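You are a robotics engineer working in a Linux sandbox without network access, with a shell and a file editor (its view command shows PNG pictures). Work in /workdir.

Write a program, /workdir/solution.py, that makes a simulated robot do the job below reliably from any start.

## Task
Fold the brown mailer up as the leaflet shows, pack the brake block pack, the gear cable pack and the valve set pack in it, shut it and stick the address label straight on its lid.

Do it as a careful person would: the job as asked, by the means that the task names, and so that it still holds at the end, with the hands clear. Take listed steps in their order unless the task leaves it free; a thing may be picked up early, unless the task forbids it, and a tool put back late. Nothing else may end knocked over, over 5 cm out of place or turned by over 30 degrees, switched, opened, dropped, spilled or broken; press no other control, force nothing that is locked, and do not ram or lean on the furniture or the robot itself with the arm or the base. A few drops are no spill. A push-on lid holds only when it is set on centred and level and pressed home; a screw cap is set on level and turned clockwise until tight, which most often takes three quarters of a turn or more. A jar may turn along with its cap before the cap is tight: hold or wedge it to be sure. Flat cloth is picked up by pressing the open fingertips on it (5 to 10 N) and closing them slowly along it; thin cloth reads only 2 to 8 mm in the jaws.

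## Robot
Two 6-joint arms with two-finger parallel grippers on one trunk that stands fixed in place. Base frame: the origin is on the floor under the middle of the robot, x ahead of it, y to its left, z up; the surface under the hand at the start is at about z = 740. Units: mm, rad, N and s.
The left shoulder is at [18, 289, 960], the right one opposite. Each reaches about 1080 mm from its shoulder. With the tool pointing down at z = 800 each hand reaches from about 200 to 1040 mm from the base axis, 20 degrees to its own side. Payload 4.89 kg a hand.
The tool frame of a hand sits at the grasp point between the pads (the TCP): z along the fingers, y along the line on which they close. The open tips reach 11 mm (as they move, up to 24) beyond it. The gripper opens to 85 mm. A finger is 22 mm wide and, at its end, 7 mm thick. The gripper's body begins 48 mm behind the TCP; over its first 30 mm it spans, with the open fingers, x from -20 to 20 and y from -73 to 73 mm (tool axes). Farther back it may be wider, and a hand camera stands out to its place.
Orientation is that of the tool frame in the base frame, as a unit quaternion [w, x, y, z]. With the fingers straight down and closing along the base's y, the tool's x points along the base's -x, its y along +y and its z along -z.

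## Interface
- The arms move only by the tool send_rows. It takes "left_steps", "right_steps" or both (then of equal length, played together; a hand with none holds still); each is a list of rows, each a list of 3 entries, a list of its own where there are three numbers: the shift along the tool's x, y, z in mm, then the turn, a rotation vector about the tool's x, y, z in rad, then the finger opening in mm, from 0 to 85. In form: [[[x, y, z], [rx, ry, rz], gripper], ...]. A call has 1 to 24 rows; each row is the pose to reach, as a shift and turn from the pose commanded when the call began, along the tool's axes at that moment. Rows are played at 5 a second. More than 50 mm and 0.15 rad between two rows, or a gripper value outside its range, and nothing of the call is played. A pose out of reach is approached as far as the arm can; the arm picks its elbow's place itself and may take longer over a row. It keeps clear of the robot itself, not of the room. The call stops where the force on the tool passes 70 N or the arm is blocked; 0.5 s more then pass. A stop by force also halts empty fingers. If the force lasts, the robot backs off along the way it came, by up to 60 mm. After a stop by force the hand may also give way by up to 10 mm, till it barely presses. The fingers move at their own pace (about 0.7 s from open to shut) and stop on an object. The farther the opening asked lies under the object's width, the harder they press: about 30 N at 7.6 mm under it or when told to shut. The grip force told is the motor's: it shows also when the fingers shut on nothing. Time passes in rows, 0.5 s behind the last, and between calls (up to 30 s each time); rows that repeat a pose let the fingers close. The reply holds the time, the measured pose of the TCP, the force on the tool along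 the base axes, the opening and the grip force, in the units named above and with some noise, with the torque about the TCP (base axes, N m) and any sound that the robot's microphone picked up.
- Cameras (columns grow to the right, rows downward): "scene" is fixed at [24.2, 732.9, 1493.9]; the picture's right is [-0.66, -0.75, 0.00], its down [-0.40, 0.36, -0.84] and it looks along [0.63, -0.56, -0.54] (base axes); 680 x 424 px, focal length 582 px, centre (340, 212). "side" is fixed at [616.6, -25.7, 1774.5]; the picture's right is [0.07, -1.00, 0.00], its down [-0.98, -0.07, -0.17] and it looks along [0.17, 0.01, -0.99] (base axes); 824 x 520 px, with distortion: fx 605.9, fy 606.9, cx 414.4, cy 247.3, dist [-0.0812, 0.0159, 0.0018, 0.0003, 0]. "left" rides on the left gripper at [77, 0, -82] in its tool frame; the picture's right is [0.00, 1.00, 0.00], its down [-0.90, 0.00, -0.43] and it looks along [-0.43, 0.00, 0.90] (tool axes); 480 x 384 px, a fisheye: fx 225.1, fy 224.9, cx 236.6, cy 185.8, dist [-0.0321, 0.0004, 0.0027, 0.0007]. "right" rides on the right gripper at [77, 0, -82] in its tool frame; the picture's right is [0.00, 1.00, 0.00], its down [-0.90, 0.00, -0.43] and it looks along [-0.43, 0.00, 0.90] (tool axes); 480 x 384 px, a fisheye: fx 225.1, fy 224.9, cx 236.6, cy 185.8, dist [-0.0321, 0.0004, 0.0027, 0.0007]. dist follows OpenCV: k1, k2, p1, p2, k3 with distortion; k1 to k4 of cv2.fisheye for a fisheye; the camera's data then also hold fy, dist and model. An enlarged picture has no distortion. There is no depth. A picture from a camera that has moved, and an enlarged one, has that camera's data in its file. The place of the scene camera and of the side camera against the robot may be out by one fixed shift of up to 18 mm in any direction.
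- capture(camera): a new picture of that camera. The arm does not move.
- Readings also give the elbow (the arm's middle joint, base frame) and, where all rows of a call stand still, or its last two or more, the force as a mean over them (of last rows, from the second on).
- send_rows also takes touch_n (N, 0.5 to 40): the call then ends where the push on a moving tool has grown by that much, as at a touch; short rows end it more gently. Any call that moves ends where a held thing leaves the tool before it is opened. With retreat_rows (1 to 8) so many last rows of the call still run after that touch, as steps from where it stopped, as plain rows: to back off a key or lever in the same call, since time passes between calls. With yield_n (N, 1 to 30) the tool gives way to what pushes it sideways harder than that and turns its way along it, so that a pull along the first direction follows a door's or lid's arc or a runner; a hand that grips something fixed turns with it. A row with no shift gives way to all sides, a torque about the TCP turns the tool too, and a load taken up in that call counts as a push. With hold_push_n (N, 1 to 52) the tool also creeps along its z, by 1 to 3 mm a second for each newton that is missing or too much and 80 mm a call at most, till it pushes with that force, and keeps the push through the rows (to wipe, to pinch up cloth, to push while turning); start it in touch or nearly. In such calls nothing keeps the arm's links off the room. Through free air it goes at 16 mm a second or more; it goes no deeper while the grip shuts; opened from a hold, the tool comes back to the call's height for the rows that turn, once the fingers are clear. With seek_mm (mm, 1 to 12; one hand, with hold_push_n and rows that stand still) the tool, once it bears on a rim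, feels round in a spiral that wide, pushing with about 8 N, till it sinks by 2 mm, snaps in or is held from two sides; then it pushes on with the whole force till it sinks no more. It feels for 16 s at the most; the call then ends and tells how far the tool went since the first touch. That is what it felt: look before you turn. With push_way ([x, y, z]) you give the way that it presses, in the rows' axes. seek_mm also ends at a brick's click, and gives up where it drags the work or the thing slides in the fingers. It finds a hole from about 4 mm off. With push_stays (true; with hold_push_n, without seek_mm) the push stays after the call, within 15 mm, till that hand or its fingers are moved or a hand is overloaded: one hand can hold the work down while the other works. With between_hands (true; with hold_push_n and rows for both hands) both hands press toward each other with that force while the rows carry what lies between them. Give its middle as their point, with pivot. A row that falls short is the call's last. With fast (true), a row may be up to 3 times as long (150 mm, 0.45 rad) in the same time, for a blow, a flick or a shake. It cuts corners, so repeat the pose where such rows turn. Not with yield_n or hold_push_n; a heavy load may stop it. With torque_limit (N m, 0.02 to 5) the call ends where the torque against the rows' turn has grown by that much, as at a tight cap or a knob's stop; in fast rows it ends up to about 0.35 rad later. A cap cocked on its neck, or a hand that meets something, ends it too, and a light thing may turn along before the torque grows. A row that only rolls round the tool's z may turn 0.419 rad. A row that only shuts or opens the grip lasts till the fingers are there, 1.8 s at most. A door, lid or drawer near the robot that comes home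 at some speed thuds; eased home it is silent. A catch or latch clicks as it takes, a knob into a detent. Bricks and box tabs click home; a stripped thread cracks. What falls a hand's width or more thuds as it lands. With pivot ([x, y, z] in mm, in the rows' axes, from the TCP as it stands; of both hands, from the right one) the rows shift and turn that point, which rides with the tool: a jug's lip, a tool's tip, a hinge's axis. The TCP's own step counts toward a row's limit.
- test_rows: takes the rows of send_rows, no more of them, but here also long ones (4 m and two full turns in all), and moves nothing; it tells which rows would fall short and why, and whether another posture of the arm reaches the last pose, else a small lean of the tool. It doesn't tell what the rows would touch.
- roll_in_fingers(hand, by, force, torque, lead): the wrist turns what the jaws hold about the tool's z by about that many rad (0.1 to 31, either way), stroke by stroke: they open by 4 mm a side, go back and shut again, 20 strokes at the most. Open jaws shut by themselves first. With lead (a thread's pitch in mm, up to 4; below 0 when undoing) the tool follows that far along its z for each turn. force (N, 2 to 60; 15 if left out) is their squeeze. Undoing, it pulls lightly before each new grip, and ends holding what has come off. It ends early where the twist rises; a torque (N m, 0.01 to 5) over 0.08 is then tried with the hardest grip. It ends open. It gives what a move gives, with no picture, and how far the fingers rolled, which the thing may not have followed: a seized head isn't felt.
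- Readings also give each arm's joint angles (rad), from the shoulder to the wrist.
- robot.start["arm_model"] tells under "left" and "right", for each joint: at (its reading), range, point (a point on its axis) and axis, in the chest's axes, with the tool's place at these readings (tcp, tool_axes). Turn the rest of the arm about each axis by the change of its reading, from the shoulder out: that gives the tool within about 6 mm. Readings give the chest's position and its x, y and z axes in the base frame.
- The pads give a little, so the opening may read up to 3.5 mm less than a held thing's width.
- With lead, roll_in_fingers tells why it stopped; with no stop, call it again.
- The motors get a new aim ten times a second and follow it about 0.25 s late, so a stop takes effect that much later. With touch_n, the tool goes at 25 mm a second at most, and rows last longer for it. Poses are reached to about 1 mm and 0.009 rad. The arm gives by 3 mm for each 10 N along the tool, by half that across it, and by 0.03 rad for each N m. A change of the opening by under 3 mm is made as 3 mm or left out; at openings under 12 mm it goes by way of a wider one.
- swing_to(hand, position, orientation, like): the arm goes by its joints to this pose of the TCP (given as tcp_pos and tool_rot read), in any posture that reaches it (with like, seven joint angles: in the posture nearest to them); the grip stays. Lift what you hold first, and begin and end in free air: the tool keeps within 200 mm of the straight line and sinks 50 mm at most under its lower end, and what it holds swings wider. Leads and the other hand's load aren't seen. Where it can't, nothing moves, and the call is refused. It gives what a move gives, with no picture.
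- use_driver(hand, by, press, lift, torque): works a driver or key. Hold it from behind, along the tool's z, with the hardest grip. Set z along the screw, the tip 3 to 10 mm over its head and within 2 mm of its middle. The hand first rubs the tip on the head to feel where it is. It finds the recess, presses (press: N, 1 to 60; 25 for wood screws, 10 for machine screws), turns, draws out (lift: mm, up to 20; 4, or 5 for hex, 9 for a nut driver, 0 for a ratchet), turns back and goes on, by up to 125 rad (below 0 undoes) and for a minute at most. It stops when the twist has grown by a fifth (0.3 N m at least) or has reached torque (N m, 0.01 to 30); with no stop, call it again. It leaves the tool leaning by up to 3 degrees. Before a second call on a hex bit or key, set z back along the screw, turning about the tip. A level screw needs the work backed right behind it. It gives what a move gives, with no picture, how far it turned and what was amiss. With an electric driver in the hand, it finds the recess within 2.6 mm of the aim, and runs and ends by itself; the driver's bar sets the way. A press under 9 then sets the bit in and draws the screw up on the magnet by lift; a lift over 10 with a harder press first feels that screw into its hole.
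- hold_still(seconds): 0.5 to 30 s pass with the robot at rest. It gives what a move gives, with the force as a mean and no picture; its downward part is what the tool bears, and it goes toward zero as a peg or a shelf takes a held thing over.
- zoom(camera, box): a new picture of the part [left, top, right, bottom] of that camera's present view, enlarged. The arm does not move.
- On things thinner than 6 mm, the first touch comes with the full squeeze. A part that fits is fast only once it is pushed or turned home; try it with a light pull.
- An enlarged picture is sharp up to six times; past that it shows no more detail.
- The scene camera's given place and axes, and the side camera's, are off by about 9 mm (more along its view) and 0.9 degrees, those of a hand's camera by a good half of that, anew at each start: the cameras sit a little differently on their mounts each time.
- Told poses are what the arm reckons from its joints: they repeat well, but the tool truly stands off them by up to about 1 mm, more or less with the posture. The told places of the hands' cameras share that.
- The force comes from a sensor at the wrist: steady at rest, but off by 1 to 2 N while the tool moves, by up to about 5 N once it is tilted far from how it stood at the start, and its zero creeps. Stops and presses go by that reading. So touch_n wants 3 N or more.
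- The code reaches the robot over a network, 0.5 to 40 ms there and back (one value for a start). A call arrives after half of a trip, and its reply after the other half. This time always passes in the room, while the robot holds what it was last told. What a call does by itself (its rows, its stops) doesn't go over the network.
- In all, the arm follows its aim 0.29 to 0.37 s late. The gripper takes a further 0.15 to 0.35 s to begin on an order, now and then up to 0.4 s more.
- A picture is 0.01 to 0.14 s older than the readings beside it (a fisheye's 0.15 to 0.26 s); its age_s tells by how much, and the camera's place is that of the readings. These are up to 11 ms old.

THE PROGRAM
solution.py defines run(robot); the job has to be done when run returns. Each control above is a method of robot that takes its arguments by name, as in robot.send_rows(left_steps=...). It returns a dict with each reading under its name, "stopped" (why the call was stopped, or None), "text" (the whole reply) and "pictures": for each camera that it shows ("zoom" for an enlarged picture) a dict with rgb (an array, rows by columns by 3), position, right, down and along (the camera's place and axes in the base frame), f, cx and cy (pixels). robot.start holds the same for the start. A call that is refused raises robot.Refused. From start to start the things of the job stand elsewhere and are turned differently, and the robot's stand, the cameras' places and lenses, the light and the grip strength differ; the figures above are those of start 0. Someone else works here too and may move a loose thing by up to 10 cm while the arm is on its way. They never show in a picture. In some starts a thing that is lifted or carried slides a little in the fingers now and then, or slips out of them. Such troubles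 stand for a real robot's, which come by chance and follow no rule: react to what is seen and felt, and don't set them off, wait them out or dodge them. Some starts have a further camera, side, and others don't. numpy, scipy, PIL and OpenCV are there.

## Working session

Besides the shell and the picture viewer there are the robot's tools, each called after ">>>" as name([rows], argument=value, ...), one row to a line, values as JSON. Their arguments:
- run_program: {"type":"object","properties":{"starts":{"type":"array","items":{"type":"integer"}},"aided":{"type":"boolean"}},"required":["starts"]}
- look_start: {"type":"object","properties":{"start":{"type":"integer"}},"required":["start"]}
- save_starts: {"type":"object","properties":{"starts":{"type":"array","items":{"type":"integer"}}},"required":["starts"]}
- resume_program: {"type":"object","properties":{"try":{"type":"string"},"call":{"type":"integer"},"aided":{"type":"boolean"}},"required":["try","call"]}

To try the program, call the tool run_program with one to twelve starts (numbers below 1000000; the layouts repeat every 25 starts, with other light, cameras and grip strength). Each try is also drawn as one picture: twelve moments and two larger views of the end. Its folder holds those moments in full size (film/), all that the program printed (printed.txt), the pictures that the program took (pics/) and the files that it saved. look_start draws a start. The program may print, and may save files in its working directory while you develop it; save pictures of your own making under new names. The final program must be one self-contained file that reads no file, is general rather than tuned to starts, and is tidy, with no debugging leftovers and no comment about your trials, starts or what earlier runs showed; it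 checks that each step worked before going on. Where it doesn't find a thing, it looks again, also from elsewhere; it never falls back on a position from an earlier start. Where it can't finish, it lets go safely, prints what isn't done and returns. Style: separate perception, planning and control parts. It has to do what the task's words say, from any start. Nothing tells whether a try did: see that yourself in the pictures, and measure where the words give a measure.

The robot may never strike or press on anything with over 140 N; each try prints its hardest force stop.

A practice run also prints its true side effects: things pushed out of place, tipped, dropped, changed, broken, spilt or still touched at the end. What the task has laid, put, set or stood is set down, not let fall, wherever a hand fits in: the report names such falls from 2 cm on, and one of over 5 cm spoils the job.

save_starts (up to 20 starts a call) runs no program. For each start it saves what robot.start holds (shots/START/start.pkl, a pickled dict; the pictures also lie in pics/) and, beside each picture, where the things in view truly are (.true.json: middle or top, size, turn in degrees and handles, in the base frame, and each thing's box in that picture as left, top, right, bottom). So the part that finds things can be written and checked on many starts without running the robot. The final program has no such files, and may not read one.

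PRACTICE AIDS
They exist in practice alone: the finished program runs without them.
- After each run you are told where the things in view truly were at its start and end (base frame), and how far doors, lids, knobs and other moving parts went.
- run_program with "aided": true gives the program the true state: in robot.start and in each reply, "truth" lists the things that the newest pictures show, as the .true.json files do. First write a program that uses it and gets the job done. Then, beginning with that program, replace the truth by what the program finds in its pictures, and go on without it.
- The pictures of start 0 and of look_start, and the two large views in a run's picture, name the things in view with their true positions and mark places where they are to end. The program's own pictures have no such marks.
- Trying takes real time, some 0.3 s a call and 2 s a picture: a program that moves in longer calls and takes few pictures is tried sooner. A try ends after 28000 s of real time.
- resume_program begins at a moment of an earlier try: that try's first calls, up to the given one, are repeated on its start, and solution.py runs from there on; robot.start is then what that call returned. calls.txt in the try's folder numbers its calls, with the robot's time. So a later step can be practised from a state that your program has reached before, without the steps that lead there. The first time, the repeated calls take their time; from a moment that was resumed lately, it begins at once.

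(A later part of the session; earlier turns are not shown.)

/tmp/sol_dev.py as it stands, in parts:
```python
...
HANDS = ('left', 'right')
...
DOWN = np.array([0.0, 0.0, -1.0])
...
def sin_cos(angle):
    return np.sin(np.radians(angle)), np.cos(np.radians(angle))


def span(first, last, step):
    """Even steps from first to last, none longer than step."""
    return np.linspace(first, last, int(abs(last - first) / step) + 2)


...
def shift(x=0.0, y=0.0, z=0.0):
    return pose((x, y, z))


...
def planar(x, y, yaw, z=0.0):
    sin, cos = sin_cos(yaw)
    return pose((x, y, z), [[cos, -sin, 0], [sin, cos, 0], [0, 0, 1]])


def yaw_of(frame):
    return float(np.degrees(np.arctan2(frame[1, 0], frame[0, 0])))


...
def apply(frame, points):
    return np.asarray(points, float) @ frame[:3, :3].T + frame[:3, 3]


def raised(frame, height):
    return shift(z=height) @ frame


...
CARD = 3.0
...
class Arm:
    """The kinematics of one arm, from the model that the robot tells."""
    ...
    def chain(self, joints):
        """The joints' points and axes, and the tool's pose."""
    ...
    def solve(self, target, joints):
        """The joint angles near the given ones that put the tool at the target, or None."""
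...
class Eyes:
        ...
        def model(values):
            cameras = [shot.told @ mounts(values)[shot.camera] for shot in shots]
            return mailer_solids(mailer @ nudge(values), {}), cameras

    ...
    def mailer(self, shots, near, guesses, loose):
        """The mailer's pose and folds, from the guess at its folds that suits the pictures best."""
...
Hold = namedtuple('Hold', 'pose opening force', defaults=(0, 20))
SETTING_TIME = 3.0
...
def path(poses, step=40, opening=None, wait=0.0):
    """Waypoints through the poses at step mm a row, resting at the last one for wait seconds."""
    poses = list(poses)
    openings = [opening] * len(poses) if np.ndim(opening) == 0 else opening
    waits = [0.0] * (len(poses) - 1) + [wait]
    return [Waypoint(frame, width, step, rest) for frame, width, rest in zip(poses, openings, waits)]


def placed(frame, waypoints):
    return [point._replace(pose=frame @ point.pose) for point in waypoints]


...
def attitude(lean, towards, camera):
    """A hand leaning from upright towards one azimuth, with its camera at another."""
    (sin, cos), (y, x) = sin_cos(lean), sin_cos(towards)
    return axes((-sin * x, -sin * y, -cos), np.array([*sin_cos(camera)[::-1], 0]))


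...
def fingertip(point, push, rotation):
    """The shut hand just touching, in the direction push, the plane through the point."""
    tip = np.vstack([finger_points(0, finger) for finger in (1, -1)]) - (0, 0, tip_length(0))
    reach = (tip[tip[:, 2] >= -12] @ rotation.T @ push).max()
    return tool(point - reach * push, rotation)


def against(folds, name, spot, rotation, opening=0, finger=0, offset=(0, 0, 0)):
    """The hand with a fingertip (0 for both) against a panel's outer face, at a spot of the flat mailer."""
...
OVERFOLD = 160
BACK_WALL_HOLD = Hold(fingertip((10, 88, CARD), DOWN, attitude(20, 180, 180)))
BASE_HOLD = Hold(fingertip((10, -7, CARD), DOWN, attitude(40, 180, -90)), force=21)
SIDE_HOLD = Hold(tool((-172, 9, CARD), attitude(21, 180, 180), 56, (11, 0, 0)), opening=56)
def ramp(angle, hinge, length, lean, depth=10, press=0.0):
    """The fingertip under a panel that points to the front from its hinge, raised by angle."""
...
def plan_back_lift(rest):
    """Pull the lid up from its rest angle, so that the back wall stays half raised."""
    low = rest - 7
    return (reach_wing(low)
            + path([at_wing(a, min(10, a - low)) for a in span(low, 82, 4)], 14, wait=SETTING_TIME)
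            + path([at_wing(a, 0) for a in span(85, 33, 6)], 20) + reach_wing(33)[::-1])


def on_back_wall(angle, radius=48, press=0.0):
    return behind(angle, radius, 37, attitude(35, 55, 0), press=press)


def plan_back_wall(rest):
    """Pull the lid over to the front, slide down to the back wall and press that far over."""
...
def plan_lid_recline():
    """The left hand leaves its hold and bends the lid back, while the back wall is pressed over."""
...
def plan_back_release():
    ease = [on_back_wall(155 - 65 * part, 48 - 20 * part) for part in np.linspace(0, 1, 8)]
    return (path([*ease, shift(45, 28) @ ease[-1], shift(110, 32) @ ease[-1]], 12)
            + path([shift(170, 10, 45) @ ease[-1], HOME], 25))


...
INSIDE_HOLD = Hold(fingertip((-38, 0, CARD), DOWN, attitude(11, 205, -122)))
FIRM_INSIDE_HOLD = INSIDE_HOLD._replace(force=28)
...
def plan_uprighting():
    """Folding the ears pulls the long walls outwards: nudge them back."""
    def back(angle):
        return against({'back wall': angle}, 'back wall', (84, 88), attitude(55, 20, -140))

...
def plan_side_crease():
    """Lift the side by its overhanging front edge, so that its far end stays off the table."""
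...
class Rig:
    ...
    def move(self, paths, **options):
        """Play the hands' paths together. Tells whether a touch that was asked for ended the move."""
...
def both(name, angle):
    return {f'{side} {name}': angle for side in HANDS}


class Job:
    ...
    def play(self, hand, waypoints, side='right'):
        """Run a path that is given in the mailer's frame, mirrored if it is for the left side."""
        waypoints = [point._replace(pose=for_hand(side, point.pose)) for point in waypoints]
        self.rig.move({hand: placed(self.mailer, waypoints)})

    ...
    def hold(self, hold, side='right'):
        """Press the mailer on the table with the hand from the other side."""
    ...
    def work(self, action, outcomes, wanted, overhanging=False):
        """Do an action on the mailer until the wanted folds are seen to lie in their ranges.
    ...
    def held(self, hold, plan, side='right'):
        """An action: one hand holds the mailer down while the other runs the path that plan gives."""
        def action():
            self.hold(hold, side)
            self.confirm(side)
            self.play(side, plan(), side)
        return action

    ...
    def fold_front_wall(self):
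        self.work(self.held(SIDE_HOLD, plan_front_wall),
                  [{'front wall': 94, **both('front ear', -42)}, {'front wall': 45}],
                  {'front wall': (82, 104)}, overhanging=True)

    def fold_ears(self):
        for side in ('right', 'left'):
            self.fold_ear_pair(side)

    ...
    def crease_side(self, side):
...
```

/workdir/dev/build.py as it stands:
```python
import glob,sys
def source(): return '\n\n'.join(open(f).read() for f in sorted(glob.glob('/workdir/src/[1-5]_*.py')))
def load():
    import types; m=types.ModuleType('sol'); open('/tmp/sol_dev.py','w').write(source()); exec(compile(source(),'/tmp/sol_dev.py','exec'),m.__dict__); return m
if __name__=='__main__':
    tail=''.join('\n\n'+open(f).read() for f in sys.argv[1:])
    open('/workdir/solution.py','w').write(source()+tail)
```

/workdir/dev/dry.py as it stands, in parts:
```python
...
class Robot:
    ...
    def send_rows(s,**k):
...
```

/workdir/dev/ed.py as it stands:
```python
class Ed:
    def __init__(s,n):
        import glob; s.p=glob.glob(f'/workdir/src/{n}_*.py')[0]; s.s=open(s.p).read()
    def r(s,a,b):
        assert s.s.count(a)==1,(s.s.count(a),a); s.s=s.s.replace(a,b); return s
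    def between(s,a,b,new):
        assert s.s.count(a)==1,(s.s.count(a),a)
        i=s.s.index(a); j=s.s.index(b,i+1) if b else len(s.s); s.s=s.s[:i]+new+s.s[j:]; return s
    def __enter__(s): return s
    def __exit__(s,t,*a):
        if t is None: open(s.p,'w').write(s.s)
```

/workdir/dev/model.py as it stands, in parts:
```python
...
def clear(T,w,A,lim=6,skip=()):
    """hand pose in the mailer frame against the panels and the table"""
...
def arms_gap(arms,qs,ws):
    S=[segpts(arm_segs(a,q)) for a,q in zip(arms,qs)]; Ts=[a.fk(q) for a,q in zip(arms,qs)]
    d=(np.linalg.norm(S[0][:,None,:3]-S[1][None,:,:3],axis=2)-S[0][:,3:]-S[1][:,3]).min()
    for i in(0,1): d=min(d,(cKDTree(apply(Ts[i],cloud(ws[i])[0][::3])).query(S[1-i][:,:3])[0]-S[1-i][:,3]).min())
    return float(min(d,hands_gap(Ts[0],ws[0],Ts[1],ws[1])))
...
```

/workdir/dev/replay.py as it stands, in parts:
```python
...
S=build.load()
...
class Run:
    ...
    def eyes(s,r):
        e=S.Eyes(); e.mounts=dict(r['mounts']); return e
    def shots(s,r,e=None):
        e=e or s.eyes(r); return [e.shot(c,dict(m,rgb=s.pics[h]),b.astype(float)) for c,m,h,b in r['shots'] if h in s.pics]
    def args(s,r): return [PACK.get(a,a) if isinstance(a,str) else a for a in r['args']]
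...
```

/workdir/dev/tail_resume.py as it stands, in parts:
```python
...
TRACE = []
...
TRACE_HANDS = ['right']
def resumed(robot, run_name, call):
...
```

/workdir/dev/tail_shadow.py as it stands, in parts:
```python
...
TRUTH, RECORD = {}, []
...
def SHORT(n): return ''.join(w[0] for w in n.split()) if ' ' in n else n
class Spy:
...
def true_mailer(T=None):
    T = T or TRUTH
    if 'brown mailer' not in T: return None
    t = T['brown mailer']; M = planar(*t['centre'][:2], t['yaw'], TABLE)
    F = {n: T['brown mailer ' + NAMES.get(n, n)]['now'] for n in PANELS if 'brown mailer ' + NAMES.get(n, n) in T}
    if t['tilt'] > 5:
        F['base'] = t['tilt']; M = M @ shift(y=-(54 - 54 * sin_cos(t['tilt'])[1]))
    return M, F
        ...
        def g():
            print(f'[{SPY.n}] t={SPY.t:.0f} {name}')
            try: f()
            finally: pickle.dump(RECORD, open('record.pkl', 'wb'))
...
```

```bash
cd /workdir; export OMP_NUM_THREADS=1; cat > /tmp/e.py <<'EOF'
import sys; sys.path.insert(0,'/workdir/dev')
from ed import Ed
with Ed(3) as e:
    e.r("BASE_HOLD = Hold(","FLAT_HOLD = Hold(fingertip((-15, 25, CARD), DOWN, attitude(40, 180, 180)))\nBASE_HOLD = Hold(")
    e.r("OVERFOLD = 160\n","OVERFOLD = 160\nLID_CLEAR = 146\n")
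    e.r('''    """Pull the lid over to the front, slide down to the back wall and press that far over."""''','''    """Pull the lid over to the front, slide down to the back wall and press it until the lid nears the front wall."""''')
    e.r("""            + path(map(slide, np.linspace(0, 1, 14)), 10)
            + path([*map(on_back_wall, span(138, OVERFOLD, 3)), on_back_wall(OVERFOLD, press=4.5)], wait=SETTING_TIME))
""","""            + path(map(slide, np.linspace(0, 1, 14)), 10) + path(map(on_back_wall, span(138, LID_CLEAR, 3))))
""")
    e.between("def plan_lid_recline():","def plan_back_release():",'''def under_lid(slope, wall):
    """The left fingertip under the end of the lid, which rises to the front at this slope."""
    sin, cos = sin_cos(wall)
    return ramp(slope, (-25, 54 + 58.8 * cos, CARD / 2 + 58.8 * sin), 157.5, min(45, 85 - slope), depth=14)


def plan_lid_lift():
    """The left hand leaves its hold and takes the lid up, so that it will not bear on the front wall."""
    start = shift(y=-25) @ under_lid(18, LID_CLEAR)
    return (path([raised(SIDE_HOLD.pose, 40)])
            + path([shift(-30, -130, 60) @ SIDE_HOLD.pose, shift(x=-120) @ start, start], opening=0)
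            + path([under_lid(slope, LID_CLEAR) for slope in span(18, 42, 4)], 15))


def plan_overfold():
    """Paths for both hands: the right one presses the back wall far over as the left one bends the lid back."""
    walls = np.linspace(LID_CLEAR, OVERFOLD, 7)
    slopes = [*np.linspace(42, 50, 7), *span(54, 72, 4)]
    return {'right': path([*map(on_back_wall, walls), on_back_wall(OVERFOLD, press=4.5)]),
            'left': path(map(under_lid, slopes, chain(walls, repeat(OVERFOLD))), 15, wait=SETTING_TIME)}


def plan_lid_drop():
    end = shift(y=-40) @ under_lid(36, OVERFOLD)
    return (path([*(under_lid(slope, OVERFOLD) for slope in span(72, 36, 6)), end], 20)
            + path([shift(x=-170, z=40) @ end]))


''')
with Ed(1) as e:
    e.r("from itertools import combinations, permutations, product","from itertools import chain, combinations, product, repeat")
with Ed(5) as e:
    e.r("""                ('fold the back wall', self.fold_back_wall),
                ('fold the front wall', self.fold_front_wall),
""","""                ('fold the front wall', self.fold_front_wall),
                ('fold the back wall', self.fold_back_wall),
""")
    e.between("    def fold_back_wall(self):","    def fold_ears(self):",'''    def fold_front_wall(self):
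        self.work(self.held(BACK_WALL_HOLD, plan_back_crease),
                  [{'back wall': 27}], {'back wall': (18, 50)}, overhanging=True)
        self.work(self.held(FLAT_HOLD, plan_front_wall),
                  [{'front wall': 94, **both('front ear', -42)}, {'front wall': 45}],
                  {'front wall': (82, 104)}, overhanging=True)

    def fold_back_wall(self):
        def press_over():
            self.held(SIDE_HOLD, lambda: plan_back_wall(self.folds['back wall']))()
            self.play('left', plan_lid_lift())
            self.rig.move({hand: placed(self.mailer, waypoints) for hand, waypoints in plan_overfold().items()})
            self.play('left', plan_lid_drop())
            self.hold(SIDE_HOLD)
            self.play('right', plan_back_release())

        self.work(self.held(BASE_HOLD, lambda: plan_back_lift(self.folds['back wall'])),
                  [{'back wall': 41}], {'back wall': (34, 70)})
        self.work(press_over, [{'back wall': 93, 'lid': -22, **both('back ear', -42)}, {'back wall': 90, 'lid': 0},
                               {'back wall': 65}], {'back wall': (82, 104), 'lid': (-35, -8)})

''')
EOF
python3 /tmp/e.py; cat > /tmp/t.py <<'EOF'
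def run(robot):
    job=resumed(robot,'057_start0',57)
    job.fold_front_wall()
    TRACE[:]=['front wall','back wall','lid','right back ear','right front ear']; TRACE_HANDS[:]=['right']
    job.fold_back_wall()
    job.fold_ears()
    job.rig.ROWS_A_CALL=8
    job.crease_side('right')
    pickle.dump(RECORD, open('record.pkl', 'wb'))
EOF
python3 -u dev/dry.py 0f | cut -c1-400; python3 dev/build.py dev/tail_shadow.py dev/tail_resume.py /tmp/t.py; sed -n 1,3p runs/057_start1/printed.txt >/dev/null; ls runs/057_start1 runs/057_start1/film | head -30
```

```text
0  calls 195 time 630 pics 73 shove rows 0 y 20.0 7
    {'close/close_side:arms': 10, 'stick_label:arms': 8}
runs/057_start1:
calls.txt
film
film.png
pics
printed.txt
record.pkl
solution.py

runs/057_start1/film:
00_0s.png
01_24s.png
02_56s.png
03_82s.png
04_110s.png
05_142s.png
06_190s.png
07_240s.png
08_298s.png
09_380s.png
10_503s.png
11_615s.png
```

>>> resume_program(try="057_start0", call=57, aided=true)

```text
start 0: the program ran to its end; ended at 405 s after 125 calls; force stops 0; side effects: none; picture: runs/059_start0/film.png
truly, at the start (base frame, mm): brown mailer middle [746.0, -34.0, 741.0], turned -92.0 degrees; brake block pack middle [907.0, -231.0, 749.0], turned -174.0 degrees; brown mailer inside top [750.0, -35.0, 743.0], turned -92.0 degrees; gear cable pack middle [697.0, -347.0, 748.0], turned 96.0 degrees; valve set pack middle [807.0, -354.0, 748.0], turned -116.0 degrees; address label middle [879.0, 333.0, 800.0], turned -57.0 degrees; brown mailer left front ear middle [668.0, 82.0, 741.0], turned to -0.0 degrees (shut 90.0, open 0.0); brown mailer front wall middle [663.0, -32.0, 741.0], turned to 0.0 degrees (shut 90.0, open 0.0); brown mailer left outer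 wall middle [750.0, 89.0, 741.0], turned to -0.0 degrees (shut 90.0, open 0.0); brown mailer left wall top middle [751.0, 121.0, 741.0], turned to 0.0 degrees (shut 90.0, open 0.0); brown mailer left inner wall middle [752.0, 154.0, 741.0], turned to 0.0 degrees (shut 90.0, open 0.0); brown mailer left back ear middle [832.0, 77.0, 741.0], turned to 0.0 degrees (shut 90.0, open 0.0); brown mailer right front ear middle [660.0, -145.0, 741.0], turned to -0.0 degrees (shut 90.0, open 0.0); brown mailer back wall middle [830.0, -37.0, 741.0], turned to -0.0 degrees (shut 90.0, open 0.0); brown mailer right outer wall middle [742.0, -157.0, 741.0], turned to -0.0 degrees (shut 90.0, open 0.0); brown mailer right inner wall middle [740.0, -222.0, 741.0], turned to 0.0 degrees (shut 90.0, open 0.0)
truly, at the end (base frame, mm): brown mailer middle [625.0, 7.0, 741.0], turned -89.0 degrees; brake block pack middle [907.0, -231.0, 749.0], turned -174.0 degrees; brown mailer inside top [629.0, 7.0, 743.0], turned -89.0 degrees; gear cable pack middle [697.0, -347.0, 748.0], turned 96.0 degrees; valve set pack middle [807.0, -354.0, 748.0], turned -116.0 degrees; address label middle [879.0, 333.0, 800.0], turned -57.0 degrees; brown mailer right inner wall middle [627.0, -168.0, 790.0], turned to -0.1 degrees (shut 90.0, open 0.0); brown mailer left lid wing middle [699.0, 111.0, 850.0], turned to 0.1 degrees (shut 90.0, open 0.0); brown mailer right wall top middle [627.0, -140.0, 773.0], turned to 0.2 degrees (shut 90.0, open 0.0); brown mailer right lid wing middle [702.0, -96.0, 850.0], turned to 1.2 degrees (shut 90.0, open 0.0); brown mailer left inner wall middle [622.0, 195.0, 742.0], turned to 0.4 degrees (shut 90.0, open 0.0); brown mailer left wall top middle [623.0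, 162.0, 742.0], turned to -0.4 degrees (shut 90.0, open 0.0); brown mailer left front ear middle [591.0, 99.0, 771.0], turned to 82.8 degrees (shut 90.0, open 0.0); brown mailer right outer wall middle [626.0, -112.0, 757.0], turned to 30.7 degrees (shut 90.0, open 0.0); brown mailer right front ear middle [594.0, -87.0, 771.0], turned to 81.5 degrees (shut 90.0, open 0.0); brown mailer left back ear middle [656.0, 101.0, 771.0], turned to 79.5 degrees (shut 90.0, open 0.0)
truly, parts that move: brown mailer left front ear turns from 90 (shut) to 0 (open) degrees: -0 at the start, -74.8 to 146.3 on the way, 82.8 at the end; brown mailer front wall turns from 90 (shut) to 0 (open) degrees: 0 at the start, 0 to 160 on the way, 87.1 at the end; brown mailer left outer wall turns from 90 (shut) to 0 (open) degrees: -0 at the start, -0 to 0.9 on the way, 0.1 at the end; brown mailer left wall top turns from 90 (shut) to 0 (open) degrees: 0 at the start, -0.7 to 0 on the way, -0.4 at the end; brown mailer left inner wall turns from 90 (shut) to 0 (open) degrees: 0 at the start, 0 to 0.8 on the way, 0.4 at the end; brown mailer left back ear turns from 90 (shut) to 0 (open) degrees: 0 at the start, -66.9 to 140.8 on the way, 79.5 at the end; brown mailer right front ear turns from 90 (shut) to 0 (open) degrees: -0 at the start, -74.8 to 144.3 on the way, 81.5 at the end; brown mailer back wall turns from 90 (shut) to 0 (open) degrees: -0 at the start, -0 to 158.9 on the way, 86.3 at the end
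2 lid=-16 rbe=80 rfe=82
   147 r[38,1,4]F[1,-3,18]w0 [624.0, 7.0] -89.0 fw=85 bw=89 lid=-16 rbe=80 rfe=82
   148 r[38,1,4]F[1,-2,18]w0 [624.0, 7.0] -89.0 fw=85 bw=84 lid=-16 rbe=80 rfe=82
   149 r[38,1,4]F[0,-2,18]w0 [624.0, 7.0] -89.0 fw=85 bw=84 lid=-16 rbe=80 rfe=82
   150 r[38,0,4]F[1,-2,17]w0 [625.0, 7.0] -89.0 fw=92 bw=84 lid=-16 rbe=80 rfe=82
   151 r[38,0,4]F[1,-1,17]w0 [625.0, 7.0] -89.0 fw=85 bw=84 lid=-16 rbe=80 rfe=82
   152 r[38,0,4]F[1,-1,17]w0 [625.0, 7.0] -89.0 fw=84 bw=84 lid=-16 rbe=80 rfe=82
   153 r[235,-39,189]F[-1,1,0]w0 [624.0, 6.0] -89.0 fw=84 bw=84 lid=-16 rbe=80 rfe=82
  [156] mailer  (0.1 -0.1 -0.5)  | true lbe=80 lfe=83 
   157 r[235,-39,189]F[0,1,0]w0 [624.0, 6.0] -89.0 fw=84 bw=83 lid=-16 rbe=80 rfe=82
   158 r[235,-39,189]F[0,1,0]w0 [624.0, 6.0] -89.0 fw=84 bw=83 lid=-16 rbe=80 rfe=82
   159 r[235,-39,189]F[0,1,0]w0 [624.0, 6.0] -89.0 fw=84 bw=83 lid=-16 rbe=80 rfe=82
   160 r[234,-39,191]F[0,1,0]w0 [624.0, 6.0] -89.0 fw=84 bw=83 lid=-16 rbe=80 rfe=82
   161 r[234,-40,191]F[0,1,0]w0 [624.0, 6.0] -89.0 fw=84 bw=83 lid=-16 rbe=80 rfe=82
   164 r[155,85,101]F[0,1,2]w0 [624.0, 6.0] -89.0 fw=84 bw=83 lid=-16 rbe=80 rfe=82
   165 r[85,64,37]F[0,4,-1]w0 [624.0, 6.0] -89.0 fw=84 bw=93 lid=-16 rbe=80 rfe=82
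   166 r[151,3,47]F[0,1,1]w0 [625.0, 6.0] -90.0 fw=84 bw=93 lid=-16 rbe=80 rfe=82
   167 r[71,-82,42]F[0,1,0]w0 [625.0, 6.0] -90.0 fw=84 bw=93 lid=-16 rbe=80 rfe=82
   168 r[71,-83,41]F[0,1,0]w0 [625.0, 6.0] -90.0 fw=92 bw=92 lid=-16 rbe=80 rfe=82
   169 r[172,-77,101]F[0,1,0]w0 [625.0, 6.0] -90.0 fw=92 bw=92 lid=-16 rbe=80 rfe=82
   170 r[141,-60,-23]F[1,1,1]w0 [625.0, 6.0] -90.0 fw=92 bw=92 lid=-16 rbe=80 rfe=82
   171 r[139,-54,-2]F[1,0,-2]w0 [625.0, 6.0] -89.0 fw=91 bw=90 lid=-16 rbe=80 rfe=82
   172 r[125,-56,17]F[2,0,-1]w0 [625.0, 6.0] -89.0 fw=88 bw=87 lid=-16 rbe=83 rfe=84
   173 r[116,-56,28]F[3,1,-1]w0 [625.0, 6.0] -89.0 fw=87 bw=86 lid=-16 rbe=85 rfe=86
   174 r[116,-56,28]F[3,1,-1]w0 [625.0, 6.0] -89.0 fw=87 bw=86 lid=-16 rbe=85 rfe=86
   175 r[128,-55,13]F[1,2,0]w0 [625.0, 6.0] -89.0 fw=87 bw=86 lid=-16 rbe=80 rfe=82
   176 r[153,-96,33]F[2,1,1]w0 [625.0, 6.0] -89.0 fw=87 bw=86 lid=-16 rbe=80 rfe=82
   177 r[179,-110,105]F[1,1,0]w0 [625.0, 6.0] -89.0 fw=87 bw=86 lid=-16 rbe=80 rfe=82
   178 r[211,-106,172]F[0,1,0]w0 [625.0, 7.0] -89.0 fw=87 bw=86 lid=-16 rbe=80 rfe=82
   179 r[236,-41,190]F[0,1,0]w0 [625.0, 7.0] -89.0 fw=87 bw=86 lid=-16 rbe=80 rfe=82
  [182] mailer  (0.9 -0.8 -0.3) fw=80/87 | true fw=87 bw=86 row=31
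```

```bash
cd /workdir; sed 's/ r\[.*w[0-9]* / /; s/\[6[0-9.]*, [-0-9.]*\]//' runs/059_start0/printed.txt | awk 'NR<70' | cut -c1-90 | uniq -f1
```

```text
  [71] mailer  (0.7 0.2 0.2)  | true bw=27 
  [85] mailer  (0.3 0.3 0.3)  | true fw=92 rfe=-40 lfe=-40 
   86  -88.0 fw=92 bw=25 lid=0 rbe=0 rfe=-40
   87  -88.0 fw=91 bw=24 lid=0 rbe=0 rfe=-40
   92  -88.0 fw=91 bw=31 lid=0 rbe=0 rfe=-40
   93  -88.0 fw=91 bw=83 lid=8 rbe=0 rfe=-40
   94  -88.0 fw=91 bw=40 lid=1 rbe=0 rfe=-40
  [98] mailer  (1.1 0.1 0.2)  | true bw=40 
   99  -88.0 fw=91 bw=40 lid=1 rbe=0 rfe=-40
   106  -88.0 fw=91 bw=40 lid=6 rbe=0 rfe=-40
   107  -88.0 fw=91 bw=139 lid=2 rbe=-4 rfe=-40
   108  -88.0 fw=91 bw=138 lid=1 rbe=-7 rfe=-40
   109  -88.0 fw=91 bw=140 lid=1 rbe=-9 rfe=-40
   110  -88.0 fw=91 bw=140 lid=-1 rbe=-9 rfe=-40
   111  -89.0 fw=91 bw=149 lid=-38 rbe=-29 rfe=-40
   112  -89.0 fw=91 bw=149 lid=-39 rbe=-31 rfe=-40
   113  -89.0 fw=91 bw=154 lid=-18 rbe=-47 rfe=-40
   114  -89.0 fw=91 bw=157 lid=-18 rbe=-60 rfe=-40
   115  -89.0 fw=91 bw=156 lid=-18 rbe=-61 rfe=-40
   116  -89.0 fw=91 bw=158 lid=-18 rbe=-65 rfe=-40
   117  -89.0 fw=91 bw=159 lid=-18 rbe=-67 rfe=-40
   118  -89.0 fw=91 bw=159 lid=-18 rbe=-35 rfe=-40
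   119  -89.0 fw=91 bw=93 lid=-17 rbe=-35 rfe=-40
  [124] mailer  (0.9 -0.7 0.3)  | true bw=93 rbe=-35 lbe=-35 lid=-17 
   125  -89.0 fw=91 bw=93 lid=-17 rbe=-35 rfe=-40
   131  -89.0 fw=91 bw=93 lid=-17 rbe=26 rfe=-40
   132  -89.0 fw=91 bw=83 lid=-17 rbe=142 rfe=-40
   133  -89.0 fw=91 bw=82 lid=-16 rbe=80 rfe=-40
   134  -89.0 fw=92 bw=82 lid=-16 rbe=80 rfe=79
   135  -89.0 fw=86 bw=82 lid=-16 rbe=80 rfe=144
   136  -89.0 fw=85 bw=82 lid=-16 rbe=80 rfe=82
  [140] BAD mailer  (1.1 -0.1 -0.5) rfe=-3/82 | true rbe=80 rfe=82 
   141  -89.0 fw=85 bw=82 lid=-16 rbe=80 rfe=82
   147  -89.0 fw=85 bw=89 lid=-16 rbe=80 rfe=82
   148  -89.0 fw=85 bw=84 lid=-16 rbe=80 rfe=82
   150  -89.0 fw=92 bw=84 lid=-16 rbe=80 rfe=82
   151  -89.0 fw=85 bw=84 lid=-16 rbe=80 rfe=82
   152  -89.0 fw=84 bw=84 lid=-16 rbe=80 rfe=82
  [156] mailer  (0.1 -0.1 -0.5)  | true lbe=80 lfe=83 
   157  -89.0 fw=84 bw=83 lid=-16 rbe=80 rfe=82
   165  -89.0 fw=84 bw=93 lid=-16 rbe=80 rfe=82
   166  -90.0 fw=84 bw=93 lid=-16 rbe=80 rfe=82
   168  -90.0 fw=92 bw=92 lid=-16 rbe=80 rfe=82
```

View /workdir/runs/057_start1/film/11_615s.png

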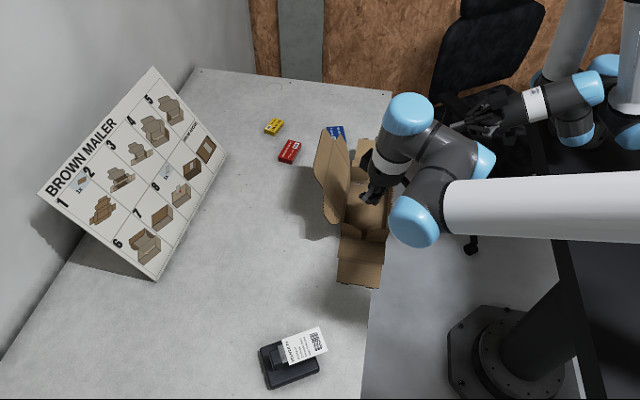

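```bash
cd /workdir; export OMP_NUM_THREADS=1; cat > dev/t7.py <<'EOF'
import sys,json,pickle,itertools; sys.path.insert(0,'/workdir/dev')
import build,numpy as np,model; S=build.load()
st=pickle.load(open('/workdir/shots/0/start.pkl','rb')); arms=[model.Arm(st,h) for h in S.HANDS]
M=S.planar(623,0,-90,740); qh,ok=model.solve(arms[0],M@S.INSIDE_HOLD.pose)
for end,o,opts in (('back',1,((40,-55),(40,-65),(35,-65),(30,-70))),('front',-1,((38,12),(38,20),(34,20),(30,25),(38,0)))):
  for ang in (149,156,162):
    for lean,tw in opts:
        T=S.against({end+' wall':90,f'right {end} ear':ang},f'right {end} ear',(125,76*o),S.attitude(lean,tw,-100))
        A={'front wall':90,'back wall':90,'lid':-18,'right back ear':82,'right front ear':-40,'left back ear':-40,'left front ear':-40,f'right {end} ear':ang}
        d=model.clear(T,0,A,10); q,ok=model.solve(arms[1],M@T)
        print(end,ang,lean,tw,S.apply(T,(0,0,24)).round(),{k:round(v) for k,v in d.items()},round(model.arms_gap(arms,[qh,q],[0,0])),ok)
EOF
python3 dev/t7.py
```

```text
back 149 40 -55 [66. 26. 23.] {'finger/right back ear': 4, 'pad/right back ear': 0} 35 True
back 149 40 -65 [66. 27. 23.] {'finger/right back ear': 4, 'pad/right back ear': 0} 24 True
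back 149 35 -65 [66. 26. 23.] {'finger/right back ear': 3, 'pad/right back ear': 0} 23 True
back 149 30 -70 [66. 25. 23.] {'finger/right back ear': 3, 'pad/right back ear': 0} 18 True
back 156 40 -55 [63. 29. 24.] {'finger/right back ear': 4, 'pad/right back ear': 0} 33 True
back 156 40 -65 [63. 29. 24.] {'finger/right back ear': 4, 'pad/right back ear': 0} 22 True
back 156 35 -65 [63. 29. 24.] {'finger/right back ear': 4, 'pad/right back ear': 0} 21 True
back 156 30 -70 [63. 28. 24.] {'finger/right back ear': 4, 'pad/right back ear': 0} 18 True
back 162 40 -55 [60. 32. 24.] {'finger/right back ear': 5, 'pad/right back ear': 0} 33 True
back 162 40 -65 [60. 32. 24.] {'finger/right back ear': 5, 'pad/right back ear': 0} 21 True
back 162 35 -65 [60. 32. 24.] {'finger/right back ear': 4, 'pad/right back ear': 0} 21 True
back 162 30 -70 [61. 31. 24.] {'finger/right back ear': 4, 'pad/right back ear': 0} 18 True
front 149 38 12 [ 67. -25.  23.] {'finger/right front ear': 5, 'pad/right front ear': 0} 60 True
front 149 38 20 [ 67. -25.  23.] {'knuckle/right back ear': 7, 'finger/right front ear': 5, 'pad/right front ear': 0} 59 True
front 149 34 20 [ 67. -25.  23.] {'knuckle/right back ear': 9, 'finger/right front ear': 4, 'pad/right front ear': 0} 54 True
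front 149 30 25 [ 67. -25.  23.] {'knuckle/right back ear': 10, 'finger/right front ear': 4, 'pad/right front ear': 0} 47 True
front 149 38 0 [ 67. -24.  23.] {'knuckle/front wall': 9, 'finger/right front ear': 4, 'knuckle/right front ear': 9, 'pad/right front ear': 0} 61 True
front 156 38 12 [ 63. -28.  24.] {'finger/right front ear': 5, 'pad/right front ear': 0} 57 True
front 156 38 20 [ 63. -28.  23.] {'knuckle/right back ear': 8, 'finger/right front ear': 5, 'pad/right front ear': 0} 55 True
front 156 34 20 [ 63. -28.  24.] {'knuckle/right back ear': 10, 'finger/right front ear': 5, 'pad/right front ear': 0} 50 True
front 156 30 25 [ 63. -28.  24.] {'finger/right front ear': 5, 'pad/right front ear': 0} 43 True
front 156 38 0 [ 63. -28.  24.] {'knuckle/front wall': 6, 'finger/right front ear': 4, 'knuckle/right front ear': 5, 'pad/right front ear': 0} 58 True
front 162 38 12 [ 61. -31.  24.] {'pad/front wall': 10, 'knuckle/front wall': 8, 'finger/right front ear': 5, 'knuckle/right front ear': 8, 'pad/right front ear': 0} 54 True
front 162 38 20 [ 61. -31.  23.] {'pad/front wall': 10, 'finger/right front ear': 5, 'pad/right front ear': 0} 52 True
front 162 34 20 [ 61. -31.  24.] {'pad/front wall': 10, 'finger/right front ear': 5, 'pad/right front ear': 0} 47 True
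front 162 30 25 [ 61. -31.  24.] {'pad/front wall': 10, 'finger/right front ear': 5, 'pad/right front ear': 0} 40 True
front 162 38 0 [ 61. -31.  24.] {'pad/front wall': 10, 'knuckle/front wall': 2, 'finger/right front ear': 4, 'knuckle/right front ear': 2, 'pad/right front ear': 0} 55 True
```

```bash
cd /workdir; cat > /tmp/t.py <<'EOF'
def run(robot):
    job=resumed(robot,'057_start1',253)
    TRACE[:]=['right outer wall']; TRACE_HANDS[:]=['left','right']
    try: job.held(FIRM_INSIDE_HOLD, lambda: plan_uprighting()+plan_side_crease())()
    except Trouble as t:
        print(t, job.rig.reading['text'], {h:job.rig.aim[h][:3,3].round() for h in HANDS})
EOF
python3 dev/build.py dev/tail_shadow.py dev/tail_resume.py /tmp/t.py
```

```text
(no output)
```

>>> resume_program(try="057_start1", call=253, aided=true)

```text
start 1: the program ran to its end; ended at 612 s after 12 calls; force stops 0; side effects: order box is still touched; picture: runs/060_start1/film.png
truly, at the start (base frame, mm): brown mailer middle [717.0, 28.0, 741.0], turned -91.0 degrees; brake block pack middle [856.0, -219.0, 749.0], turned -95.0 degrees; brown mailer inside top [721.0, 28.0, 743.0], turned -91.0 degrees; gear cable pack middle [743.0, -317.0, 748.0], turned 106.0 degrees; valve set pack middle [935.0, -322.0, 748.0], turned 75.0 degrees; address label middle [708.0, 331.0, 800.0], turned -59.0 degrees; brown mailer left front ear middle [637.0, 143.0, 741.0], turned to -0.0 degrees (shut 90.0, open 0.0); brown mailer left outer wall middle [719.0, 151.0, 741.0], turned to -0.0 degrees (shut 90.0, open 0.0); brown mailer left wall top middle [720.0, 184.0, 741.0], turned to 0.0 degrees (shut 90.0, open 0.0); brown mailer left inner wall middle [720.0, 216.0, 741.0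], turned to 0.0 degrees (shut 90.0, open 0.0); brown mailer front wall middle [633.0, 30.0, 741.0], turned to 0.0 degrees (shut 90.0, open 0.0); brown mailer left back ear middle [801.0, 140.0, 741.0], turned to 0.0 degrees (shut 90.0, open 0.0); label stand middle [736.0, 347.0, 770.0], turned -59.0 degrees; brown mailer back wall middle [800.0, 27.0, 741.0], turned to -0.0 degrees (shut 90.0, open 0.0); brown mailer right inner wall middle [713.0, -160.0, 741.0], turned to 0.0 degrees (shut 90.0, open 0.0); brown mailer right front ear middle [632.0, -84.0, 741.0], turned to -0.0 degrees (shut 90.0, open 0.0)
truly, at the end (base frame, mm): brown mailer middle [625.0, -60.0, 741.0], turned -90.0 degrees; brake block pack middle [863.0, -224.0, 749.0], turned -99.0 degrees; brown mailer inside top [629.0, -60.0, 743.0], turned -90.0 degrees; gear cable pack middle [743.0, -317.0, 748.0], turned 106.0 degrees; valve set pack middle [935.0, -322.0, 748.0], turned 75.0 degrees; address label middle [708.0, 331.0, 800.0], turned -59.0 degrees; brown mailer left front ear middle [592.0, 33.0, 771.0], turned to 81.5 degrees (shut 90.0, open 0.0); brown mailer left back ear middle [657.0, 34.0, 771.0], turned to 80.5 degrees (shut 90.0, open 0.0); brown mailer front wall middle [569.0, -61.0, 771.0], turned to 86.8 degrees (shut 90.0, open 0.0); brown mailer back wall middle [681.0, -60.0, 771.0], turned to 85.7 degrees (shut 90.0, open 0.0); brown mailer left outer wall middle [624.0, 63.0, 742.0], turned to 0.1 degrees (shut 90.0, open 0.0); brown mailer left wall top middle [624.0, 96.0, 742.0], turned to -0.4 degrees (shut 90.0, open 0.0); brown mailer lid middle [707.0, -60.0, 847.0], turned to -22.5 degrees (shut 90.0, open 0.0); brown mailer left lid wing middle [706.0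, 44.0, 848.0], turned to 0.4 degrees (shut 90.0, open 0.0); brown mailer right front ear middle [593.0, -154.0, 771.0], turned to 81.5 degrees (shut 90.0, open 0.0); brown mailer right back ear middle [658.0, -154.0, 771.0], turned to 79.8 degrees (shut 90.0, open 0.0)
truly, parts that move: brown mailer left front ear turns from 90 (shut) to 0 (open) degrees: -0 at the start, -68.6 to 144.2 on the way, 81.5 at the end; brown mailer left outer wall turns from 90 (shut) to 0 (open) degrees: -0 at the start, -0.1 to 6.6 on the way, 0.1 at the end; brown mailer left wall top turns from 90 (shut) to 0 (open) degrees: 0 at the start, -1.2 to 5.9 on the way, -0.4 at the end; brown mailer left inner wall turns from 90 (shut) to 0 (open) degrees: 0 at the start, -0.9 to 6.5 on the way, 0.3 at the end; brown mailer front wall turns from 90 (shut) to 0 (open) degrees: 0 at the start, 0 to 160 on the way, 86.8 at the end; brown mailer left back ear turns from 90 (shut) to 0 (open) degrees: 0 at the start, -70.9 to 142.6 on the way, 80.5 at the end; brown mailer back wall turns from 90 (shut) to 0 (open) degrees: -0 at the start, -0 to 160 on the way, 85.7 at the end; brown mailer right inner wall turns from 90 (shut) to 0 (open) degrees: 0 at the start, -0.2 to 4.4 on the way, -0.2 at the end
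   255 l[-38,0,76]F[-1,-1,0]w0 r[235,-36,190]F[0,2,-1]w0 [623.0, -60.0] -90.0 row=0
   256 l[-39,1,4]F[-1,0,1]w0 r[235,-36,190]F[0,2,0]w0 [623.0, -60.0] -90.0 row=0
   257 l[-39,0,3]F[-4,-5,21]w0 r[235,-36,191]F[0,2,-1]w0 [623.0, -60.0] -90.0 row=0
   258 l[-39,1,3]F[-5,-6,28]w0 r[234,-36,191]F[0,2,-1]w0 [623.0, -60.0] -90.0 row=0
   261 l[-39,1,3]F[-4,-5,28]w0 r[152,4,47]F[2,3,-1]w0 [623.0, -60.0] -90.0 row=0
   262 l[-39,1,4]F[-3,-5,27]w0 r[171,-77,100]F[-2,3,1]w0 [623.0, -60.0] -90.0 row=0
   263 l[-38,0,3]F[-3,-3,27]w0 r[127,-55,16]F[0,4,-2]w0 [625.0, -60.0] -90.0 row=43
   264 l[-38,0,3]F[-3,-2,27]w0 r[129,-54,12]F[-1,3,2]w0 [625.0, -60.0] -90.0 row=38
   265 l[-38,0,3]F[-3,-2,27]w0 r[181,-109,105]F[-2,3,2]w0 [625.0, -60.0] -90.0 row=38
```

```bash
cd /workdir; cat > solution.py <<'EOF'
def run(robot):
    print(robot.start['stopped']); print(robot.start['text'][:700])
EOF
python3 - <<'EOF'
import sys; sys.path.insert(0,'/workdir/dev')
from replay import *
r=Run('057_start1')
for x in r.R[-4:]:
    print(x['n'],x['method'],S.true_mailer(x['truth'])[0][:2,3],[(c,np.round(m['position'])) for c,m,h,b in x['shots']])
x=r.R[-1]; e=r.eyes(x); g=e.mailer(r.shots(x,e),*r.args(x)); print(g[0][:3,3],S.yaw_of(g[0]),{S.SHORT(k):round(v) for k,v in g[1].items()})
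EOF
```

```text
234 mailer [630. -59.] [('left', array([ 518.,  214., 1027.]))]
244 mailer [630. -59.] [('left', array([ 519.,  216., 1027.])), ('right', array([ 518., -332., 1029.]))]
253 mailer [623. -60.] [('left', array([ 512.,  215., 1027.])), ('right', array([ 510., -334., 1028.]))]
259 mailer [623. -60.] [('right', array([ 510., -334., 1028.]))]
[622.88 -60.95 740.  ] -90.3002550738599 {'base': 0, 'bw': 80, 'lid': -19, 'lbe': 83, 'rbe': 80, 'fw': 84, 'lfe': 82, 'rfe': 81, 'tuck': -1, 'row': 0, 'rwt': 1, 'riw': 0, 'rw': 1, 'low': 0, 'lwt': 0, 'liw': 0, 'lw': 0}
```

>>> resume_program(try="057_start1", call=264)

```text
start 1: the program ran to its end; ended at 611 s after 0 calls; force stops 0; side effects: order box is still touched; picture: runs/061_start1/film.png
truly, at the start (base frame, mm): brown mailer middle [717.0, 28.0, 741.0], turned -91.0 degrees; brake block pack middle [856.0, -219.0, 749.0], turned -95.0 degrees; brown mailer inside top [721.0, 28.0, 743.0], turned -91.0 degrees; gear cable pack middle [743.0, -317.0, 748.0], turned 106.0 degrees; valve set pack middle [935.0, -322.0, 748.0], turned 75.0 degrees; address label middle [708.0, 331.0, 800.0], turned -59.0 degrees; brown mailer left front ear middle [637.0, 143.0, 741.0], turned to -0.0 degrees (shut 90.0, open 0.0); brown mailer left outer wall middle [719.0, 151.0, 741.0], turned to -0.0 degrees (shut 90.0, open 0.0); brown mailer left wall top middle [720.0, 184.0, 741.0], turned to 0.0 degrees (shut 90.0, open 0.0); brown mailer left inner wall middle [720.0, 216.0, 741.0], turned to 0.0 degrees (shut 90.0, open 0.0); brown mailer front wall middle [633.0, 30.0, 741.0], turned to 0.0 degrees (shut 90.0, open 0.0); brown mailer left back ear middle [801.0, 140.0, 741.0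], turned to 0.0 degrees (shut 90.0, open 0.0); label stand middle [736.0, 347.0, 770.0], turned -59.0 degrees; brown mailer back wall middle [800.0, 27.0, 741.0], turned to -0.0 degrees (shut 90.0, open 0.0); brown mailer right inner wall middle [713.0, -160.0, 741.0], turned to 0.0 degrees (shut 90.0, open 0.0); brown mailer right front ear middle [632.0, -84.0, 741.0], turned to -0.0 degrees (shut 90.0, open 0.0)
truly, at the end (base frame, mm): brown mailer middle [625.0, -60.0, 741.0], turned -90.0 degrees; brake block pack middle [863.0, -224.0, 749.0], turned -99.0 degrees; brown mailer inside top [629.0, -60.0, 743.0], turned -90.0 degrees; gear cable pack middle [743.0, -317.0, 748.0], turned 106.0 degrees; valve set pack middle [935.0, -322.0, 748.0], turned 75.0 degrees; address label middle [708.0, 331.0, 800.0], turned -59.0 degrees; brown mailer left front ear middle [592.0, 33.0, 771.0], turned to 81.5 degrees (shut 90.0, open 0.0); brown mailer left back ear middle [657.0, 34.0, 771.0], turned to 80.5 degrees (shut 90.0, open 0.0); brown mailer front wall middle [569.0, -61.0, 771.0], turned to 86.8 degrees (shut 90.0, open 0.0); brown mailer back wall middle [681.0, -60.0, 771.0], turned to 85.6 degrees (shut 90.0, open 0.0); brown mailer left outer wall middle [624.0, 63.0, 742.0], turned to 0.1 degrees (shut 90.0, open 0.0); brown mailer left wall top middle [624.0, 96.0, 742.0], turned to -0.4 degrees (shut 90.0, open 0.0); brown mailer lid middle [707.0, -60.0, 847.0], turned to -22.5 degrees (shut 90.0, open 0.0); brown mailer left lid wing middle [706.0, 44.0, 848.0], turned to 0.4 degrees (shut 90.0, open 0.0); brown mailer right front ear middle [593.0, -154.0, 771.0], turned to 81.5 degrees (shut 90.0, open 0.0); brown mailer right back ear middle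 [658.0, -154.0, 771.0], turned to 79.8 degrees (shut 90.0, open 0.0)
truly, parts that move: brown mailer left front ear turns from 90 (shut) to 0 (open) degrees: -0 at the start, -0 to 81.5 on the way, 81.5 at the end; brown mailer left outer wall turns from 90 (shut) to 0 (open) degrees: -0 at the start, -0 to 0.1 on the way, 0.1 at the end; brown mailer left wall top turns from 90 (shut) to 0 (open) degrees: 0 at the start, -0.4 to 0 on the way, -0.4 at the end; brown mailer left inner wall turns from 90 (shut) to 0 (open) degrees: 0 at the start, 0 to 0.3 on the way, 0.3 at the end; brown mailer front wall turns from 90 (shut) to 0 (open) degrees: 0 at the start, 0 to 92.5 on the way, 86.8 at the end; brown mailer left back ear turns from 90 (shut) to 0 (open) degrees: 0 at the start, 0 to 80.5 on the way, 80.5 at the end; brown mailer back wall turns from 90 (shut) to 0 (open) degrees: -0 at the start, -0 to 91.9 on the way, 85.6 at the end; brown mailer right inner wall turns from 90 (shut) to 0 (open) degrees: 0 at the start, -0.2 to 0 on the way, -0.2 at the end
None
time_s: 611.2
left_tcp_pos: [622.7, -18.9, 766.8]
left_tool_rot: [0.065, 0.272, 0.957, -0.073]
left_contact_force: [-2.8, 3.0, 26.8]
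left_ft_torque: [-0.06, 0.12, 0.01]
left_grip_width: 0.0
left_finger_force: 22.0
left_joint angles: [0.429, 0.747, 0.0, 1.63, 2.527, 1.447, -0.115]
left_elbow: [319.8, 293.1, 1272.0]
right_tcp_pos: [496.0, -240.8, 858.1]
right_tool_rot: [0.486, 0.005, 0.874, 0.008]
right_contact_force: [2.4, 1.2, 1.9]
right_ft_torque: [-0.13, 0.44, -0.18]
right_grip_width: 0.0
right_finger_force: 25.6
right_joint angles: [0.175, 0.691, 0.0, 2.62, 4.318, 1.71, 0.11]
right_elbow: [325.2, -366.1, 1288.1]
right joints allow a turn about the tool's z of: [2.793, -3.142]
chest positi
```

```bash
cd /workdir; cat > solution.py <<'EOF'
def run(robot):
    print(robot.start['stopped']); print([l for l in robot.start['text'].split('\n') if not l.startswith(('chest','left_j','right_j')) and 'force' not in l and 'torque' not in l])
    r=robot.send_rows(left_steps=[[[0,0,0],[0,0,0],0]]*3,right_steps=[[[0,0,0],[0,0,0],0]]*3); print(r['left_tcp_pos'],r['right_tcp_pos'],r['stopped'])
EOF
```

```text
(no output)
```

>>> resume_program(try="057_start1", call=265)

```text
start 1: the program ran to its end; ended at 615 s after 1 calls; force stops 0; side effects: none; picture: runs/062_start1/film.png
truly, at the start (base frame, mm): brown mailer middle [717.0, 28.0, 741.0], turned -91.0 degrees; brake block pack middle [856.0, -219.0, 749.0], turned -95.0 degrees; brown mailer inside top [721.0, 28.0, 743.0], turned -91.0 degrees; gear cable pack middle [743.0, -317.0, 748.0], turned 106.0 degrees; valve set pack middle [935.0, -322.0, 748.0], turned 75.0 degrees; address label middle [708.0, 331.0, 800.0], turned -59.0 degrees; brown mailer left front ear middle [637.0, 143.0, 741.0], turned to -0.0 degrees (shut 90.0, open 0.0); brown mailer left outer wall middle [719.0, 151.0, 741.0], turned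 to -0.0 degrees (shut 90.0, open 0.0); brown mailer left wall top middle [720.0, 184.0, 741.0], turned to 0.0 degrees (shut 90.0, open 0.0); brown mailer left inner wall middle [720.0, 216.0, 741.0], turned to 0.0 degrees (shut 90.0, open 0.0); brown mailer front wall middle [633.0, 30.0, 741.0], turned to 0.0 degrees (shut 90.0, open 0.0); brown mailer left back ear middle [801.0, 140.0, 741.0], turned to 0.0 degrees (shut 90.0, open 0.0); label stand middle [736.0, 347.0, 770.0], turned -59.0 degrees; brown mailer back wall middle [800.0, 27.0, 741.0], turned to -0.0 degrees (shut 90.0, open 0.0); brown mailer right inner wall middle [713.0, -160.0, 741.0], turned to 0.0 degrees (shut 90.0, open 0.0); brown mailer right front ear middle [632.0, -84.0, 741.0], turned to -0.0 degrees (shut 90.0, open 0.0)
truly, at the end (base frame, mm): brown mailer middle [624.0, -60.0, 741.0], turned -90.0 degrees; brake block pack middle [863.0, -224.0, 749.0], turned -99.0 degrees; brown mailer inside top [628.0, -59.0, 743.0], turned -90.0 degrees; gear cable pack middle [743.0, -317.0, 748.0], turned 106.0 degrees; valve set pack middle [935.0, -322.0, 748.0], turned 75.0 degrees; address label middle [708.0, 331.0, 800.0], turned -59.0 degrees; brown mailer left lid wing middle [706.0, 45.0, 848.0], turned to 0.4 degrees (shut 90.0, open 0.0); brown mailer left front ear middle [591.0, 34.0, 771.0], turned to 81.5 degrees (shut 90.0, open 0.0); brown mailer left back ear middle [656.0, 35.0, 771.0], turned to 80.5 degrees (shut 90.0, open 0.0); brown mailer lid middle [706.0, -59.0, 847.0], turned to -22.5 degrees (shut 90.0, open 0.0); brown mailer front wall middle [568.0, -60.0, 771.0], turned to 86.8 degrees (shut 90.0, open 0.0); brown mailer back wall middle [680.0, -59.0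, 771.0], turned to 85.6 degrees (shut 90.0, open 0.0); brown mailer left outer wall middle [623.0, 63.0, 742.0], turned to 0.1 degrees (shut 90.0, open 0.0); brown mailer tuck flap middle [742.0, -59.0, 917.0], turned to -1.1 degrees (shut 90.0, open 0.0); brown mailer left wall top middle [623.0, 96.0, 742.0], turned to -0.4 degrees (shut 90.0, open 0.0); brown mailer left inner wall middle [623.0, 129.0, 742.0], turned to 0.3 degrees (shut 90.0, open 0.0)
truly, parts that move: brown mailer left front ear turns from 90 (shut) to 0 (open) degrees: -0 at the start, -0 to 81.5 on the way, 81.5 at the end; brown mailer left outer wall turns from 90 (shut) to 0 (open) degrees: -0 at the start, -0 to 0.1 on the way, 0.1 at the end; brown mailer left wall top turns from 90 (shut) to 0 (open) degrees: 0 at the start, -0.4 to 0 on the way, -0.4 at the end; brown mailer left inner wall turns from 90 (shut) to 0 (open) degrees: 0 at the start, 0 to 0.3 on the way, 0.3 at the end; brown mailer front wall turns from 90 (shut) to 0 (open) degrees: 0 at the start, 0 to 86.8 on the way, 86.8 at the end; brown mailer left back ear turns from 90 (shut) to 0 (open) degrees: 0 at the start, 0 to 80.5 on the way, 80.5 at the end; brown mailer back wall turns from 90 (shut) to 0 (open) degrees: -0 at the start, -0 to 85.6 on the way, 85.6 at the end; brown mailer right inner wall turns from 90 (shut) to 0 (open) degrees: 0 at the start, 0 to 0 on the way, 0 at the end
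None
['time_s: 613.4', 'left_tcp_pos: [611.9, 2.7, 870.7]', 'left_tool_rot: [0.063, 0.272, 0.958, -0.073]', 'left_grip_width: 0.0', 'left_elbow: [259.8, 326.1, 1323.0]', 'right_tcp_pos: [424.9, -241.2, 903.2]', 'right_tool_rot: [0.486, 0.005, 0.874, 0.008]', 'right_grip_width: 0.0', 'right_elbow: [254.2, -366.1, 1334.1]', "right hand out of reach, approached as far as the arm can: row 3 (row 3: the arm would meet the robot's body; short by 13.0 mm and 0.0 rad)", "left joints allow a turn about the tool's z of: [2.793, -3.142]", "right joints allow a turn about the tool's z of: [2.793, -3.142]"]
[611.9, 2.7, 870.7] [424.9, -241.2, 903.1] None
```

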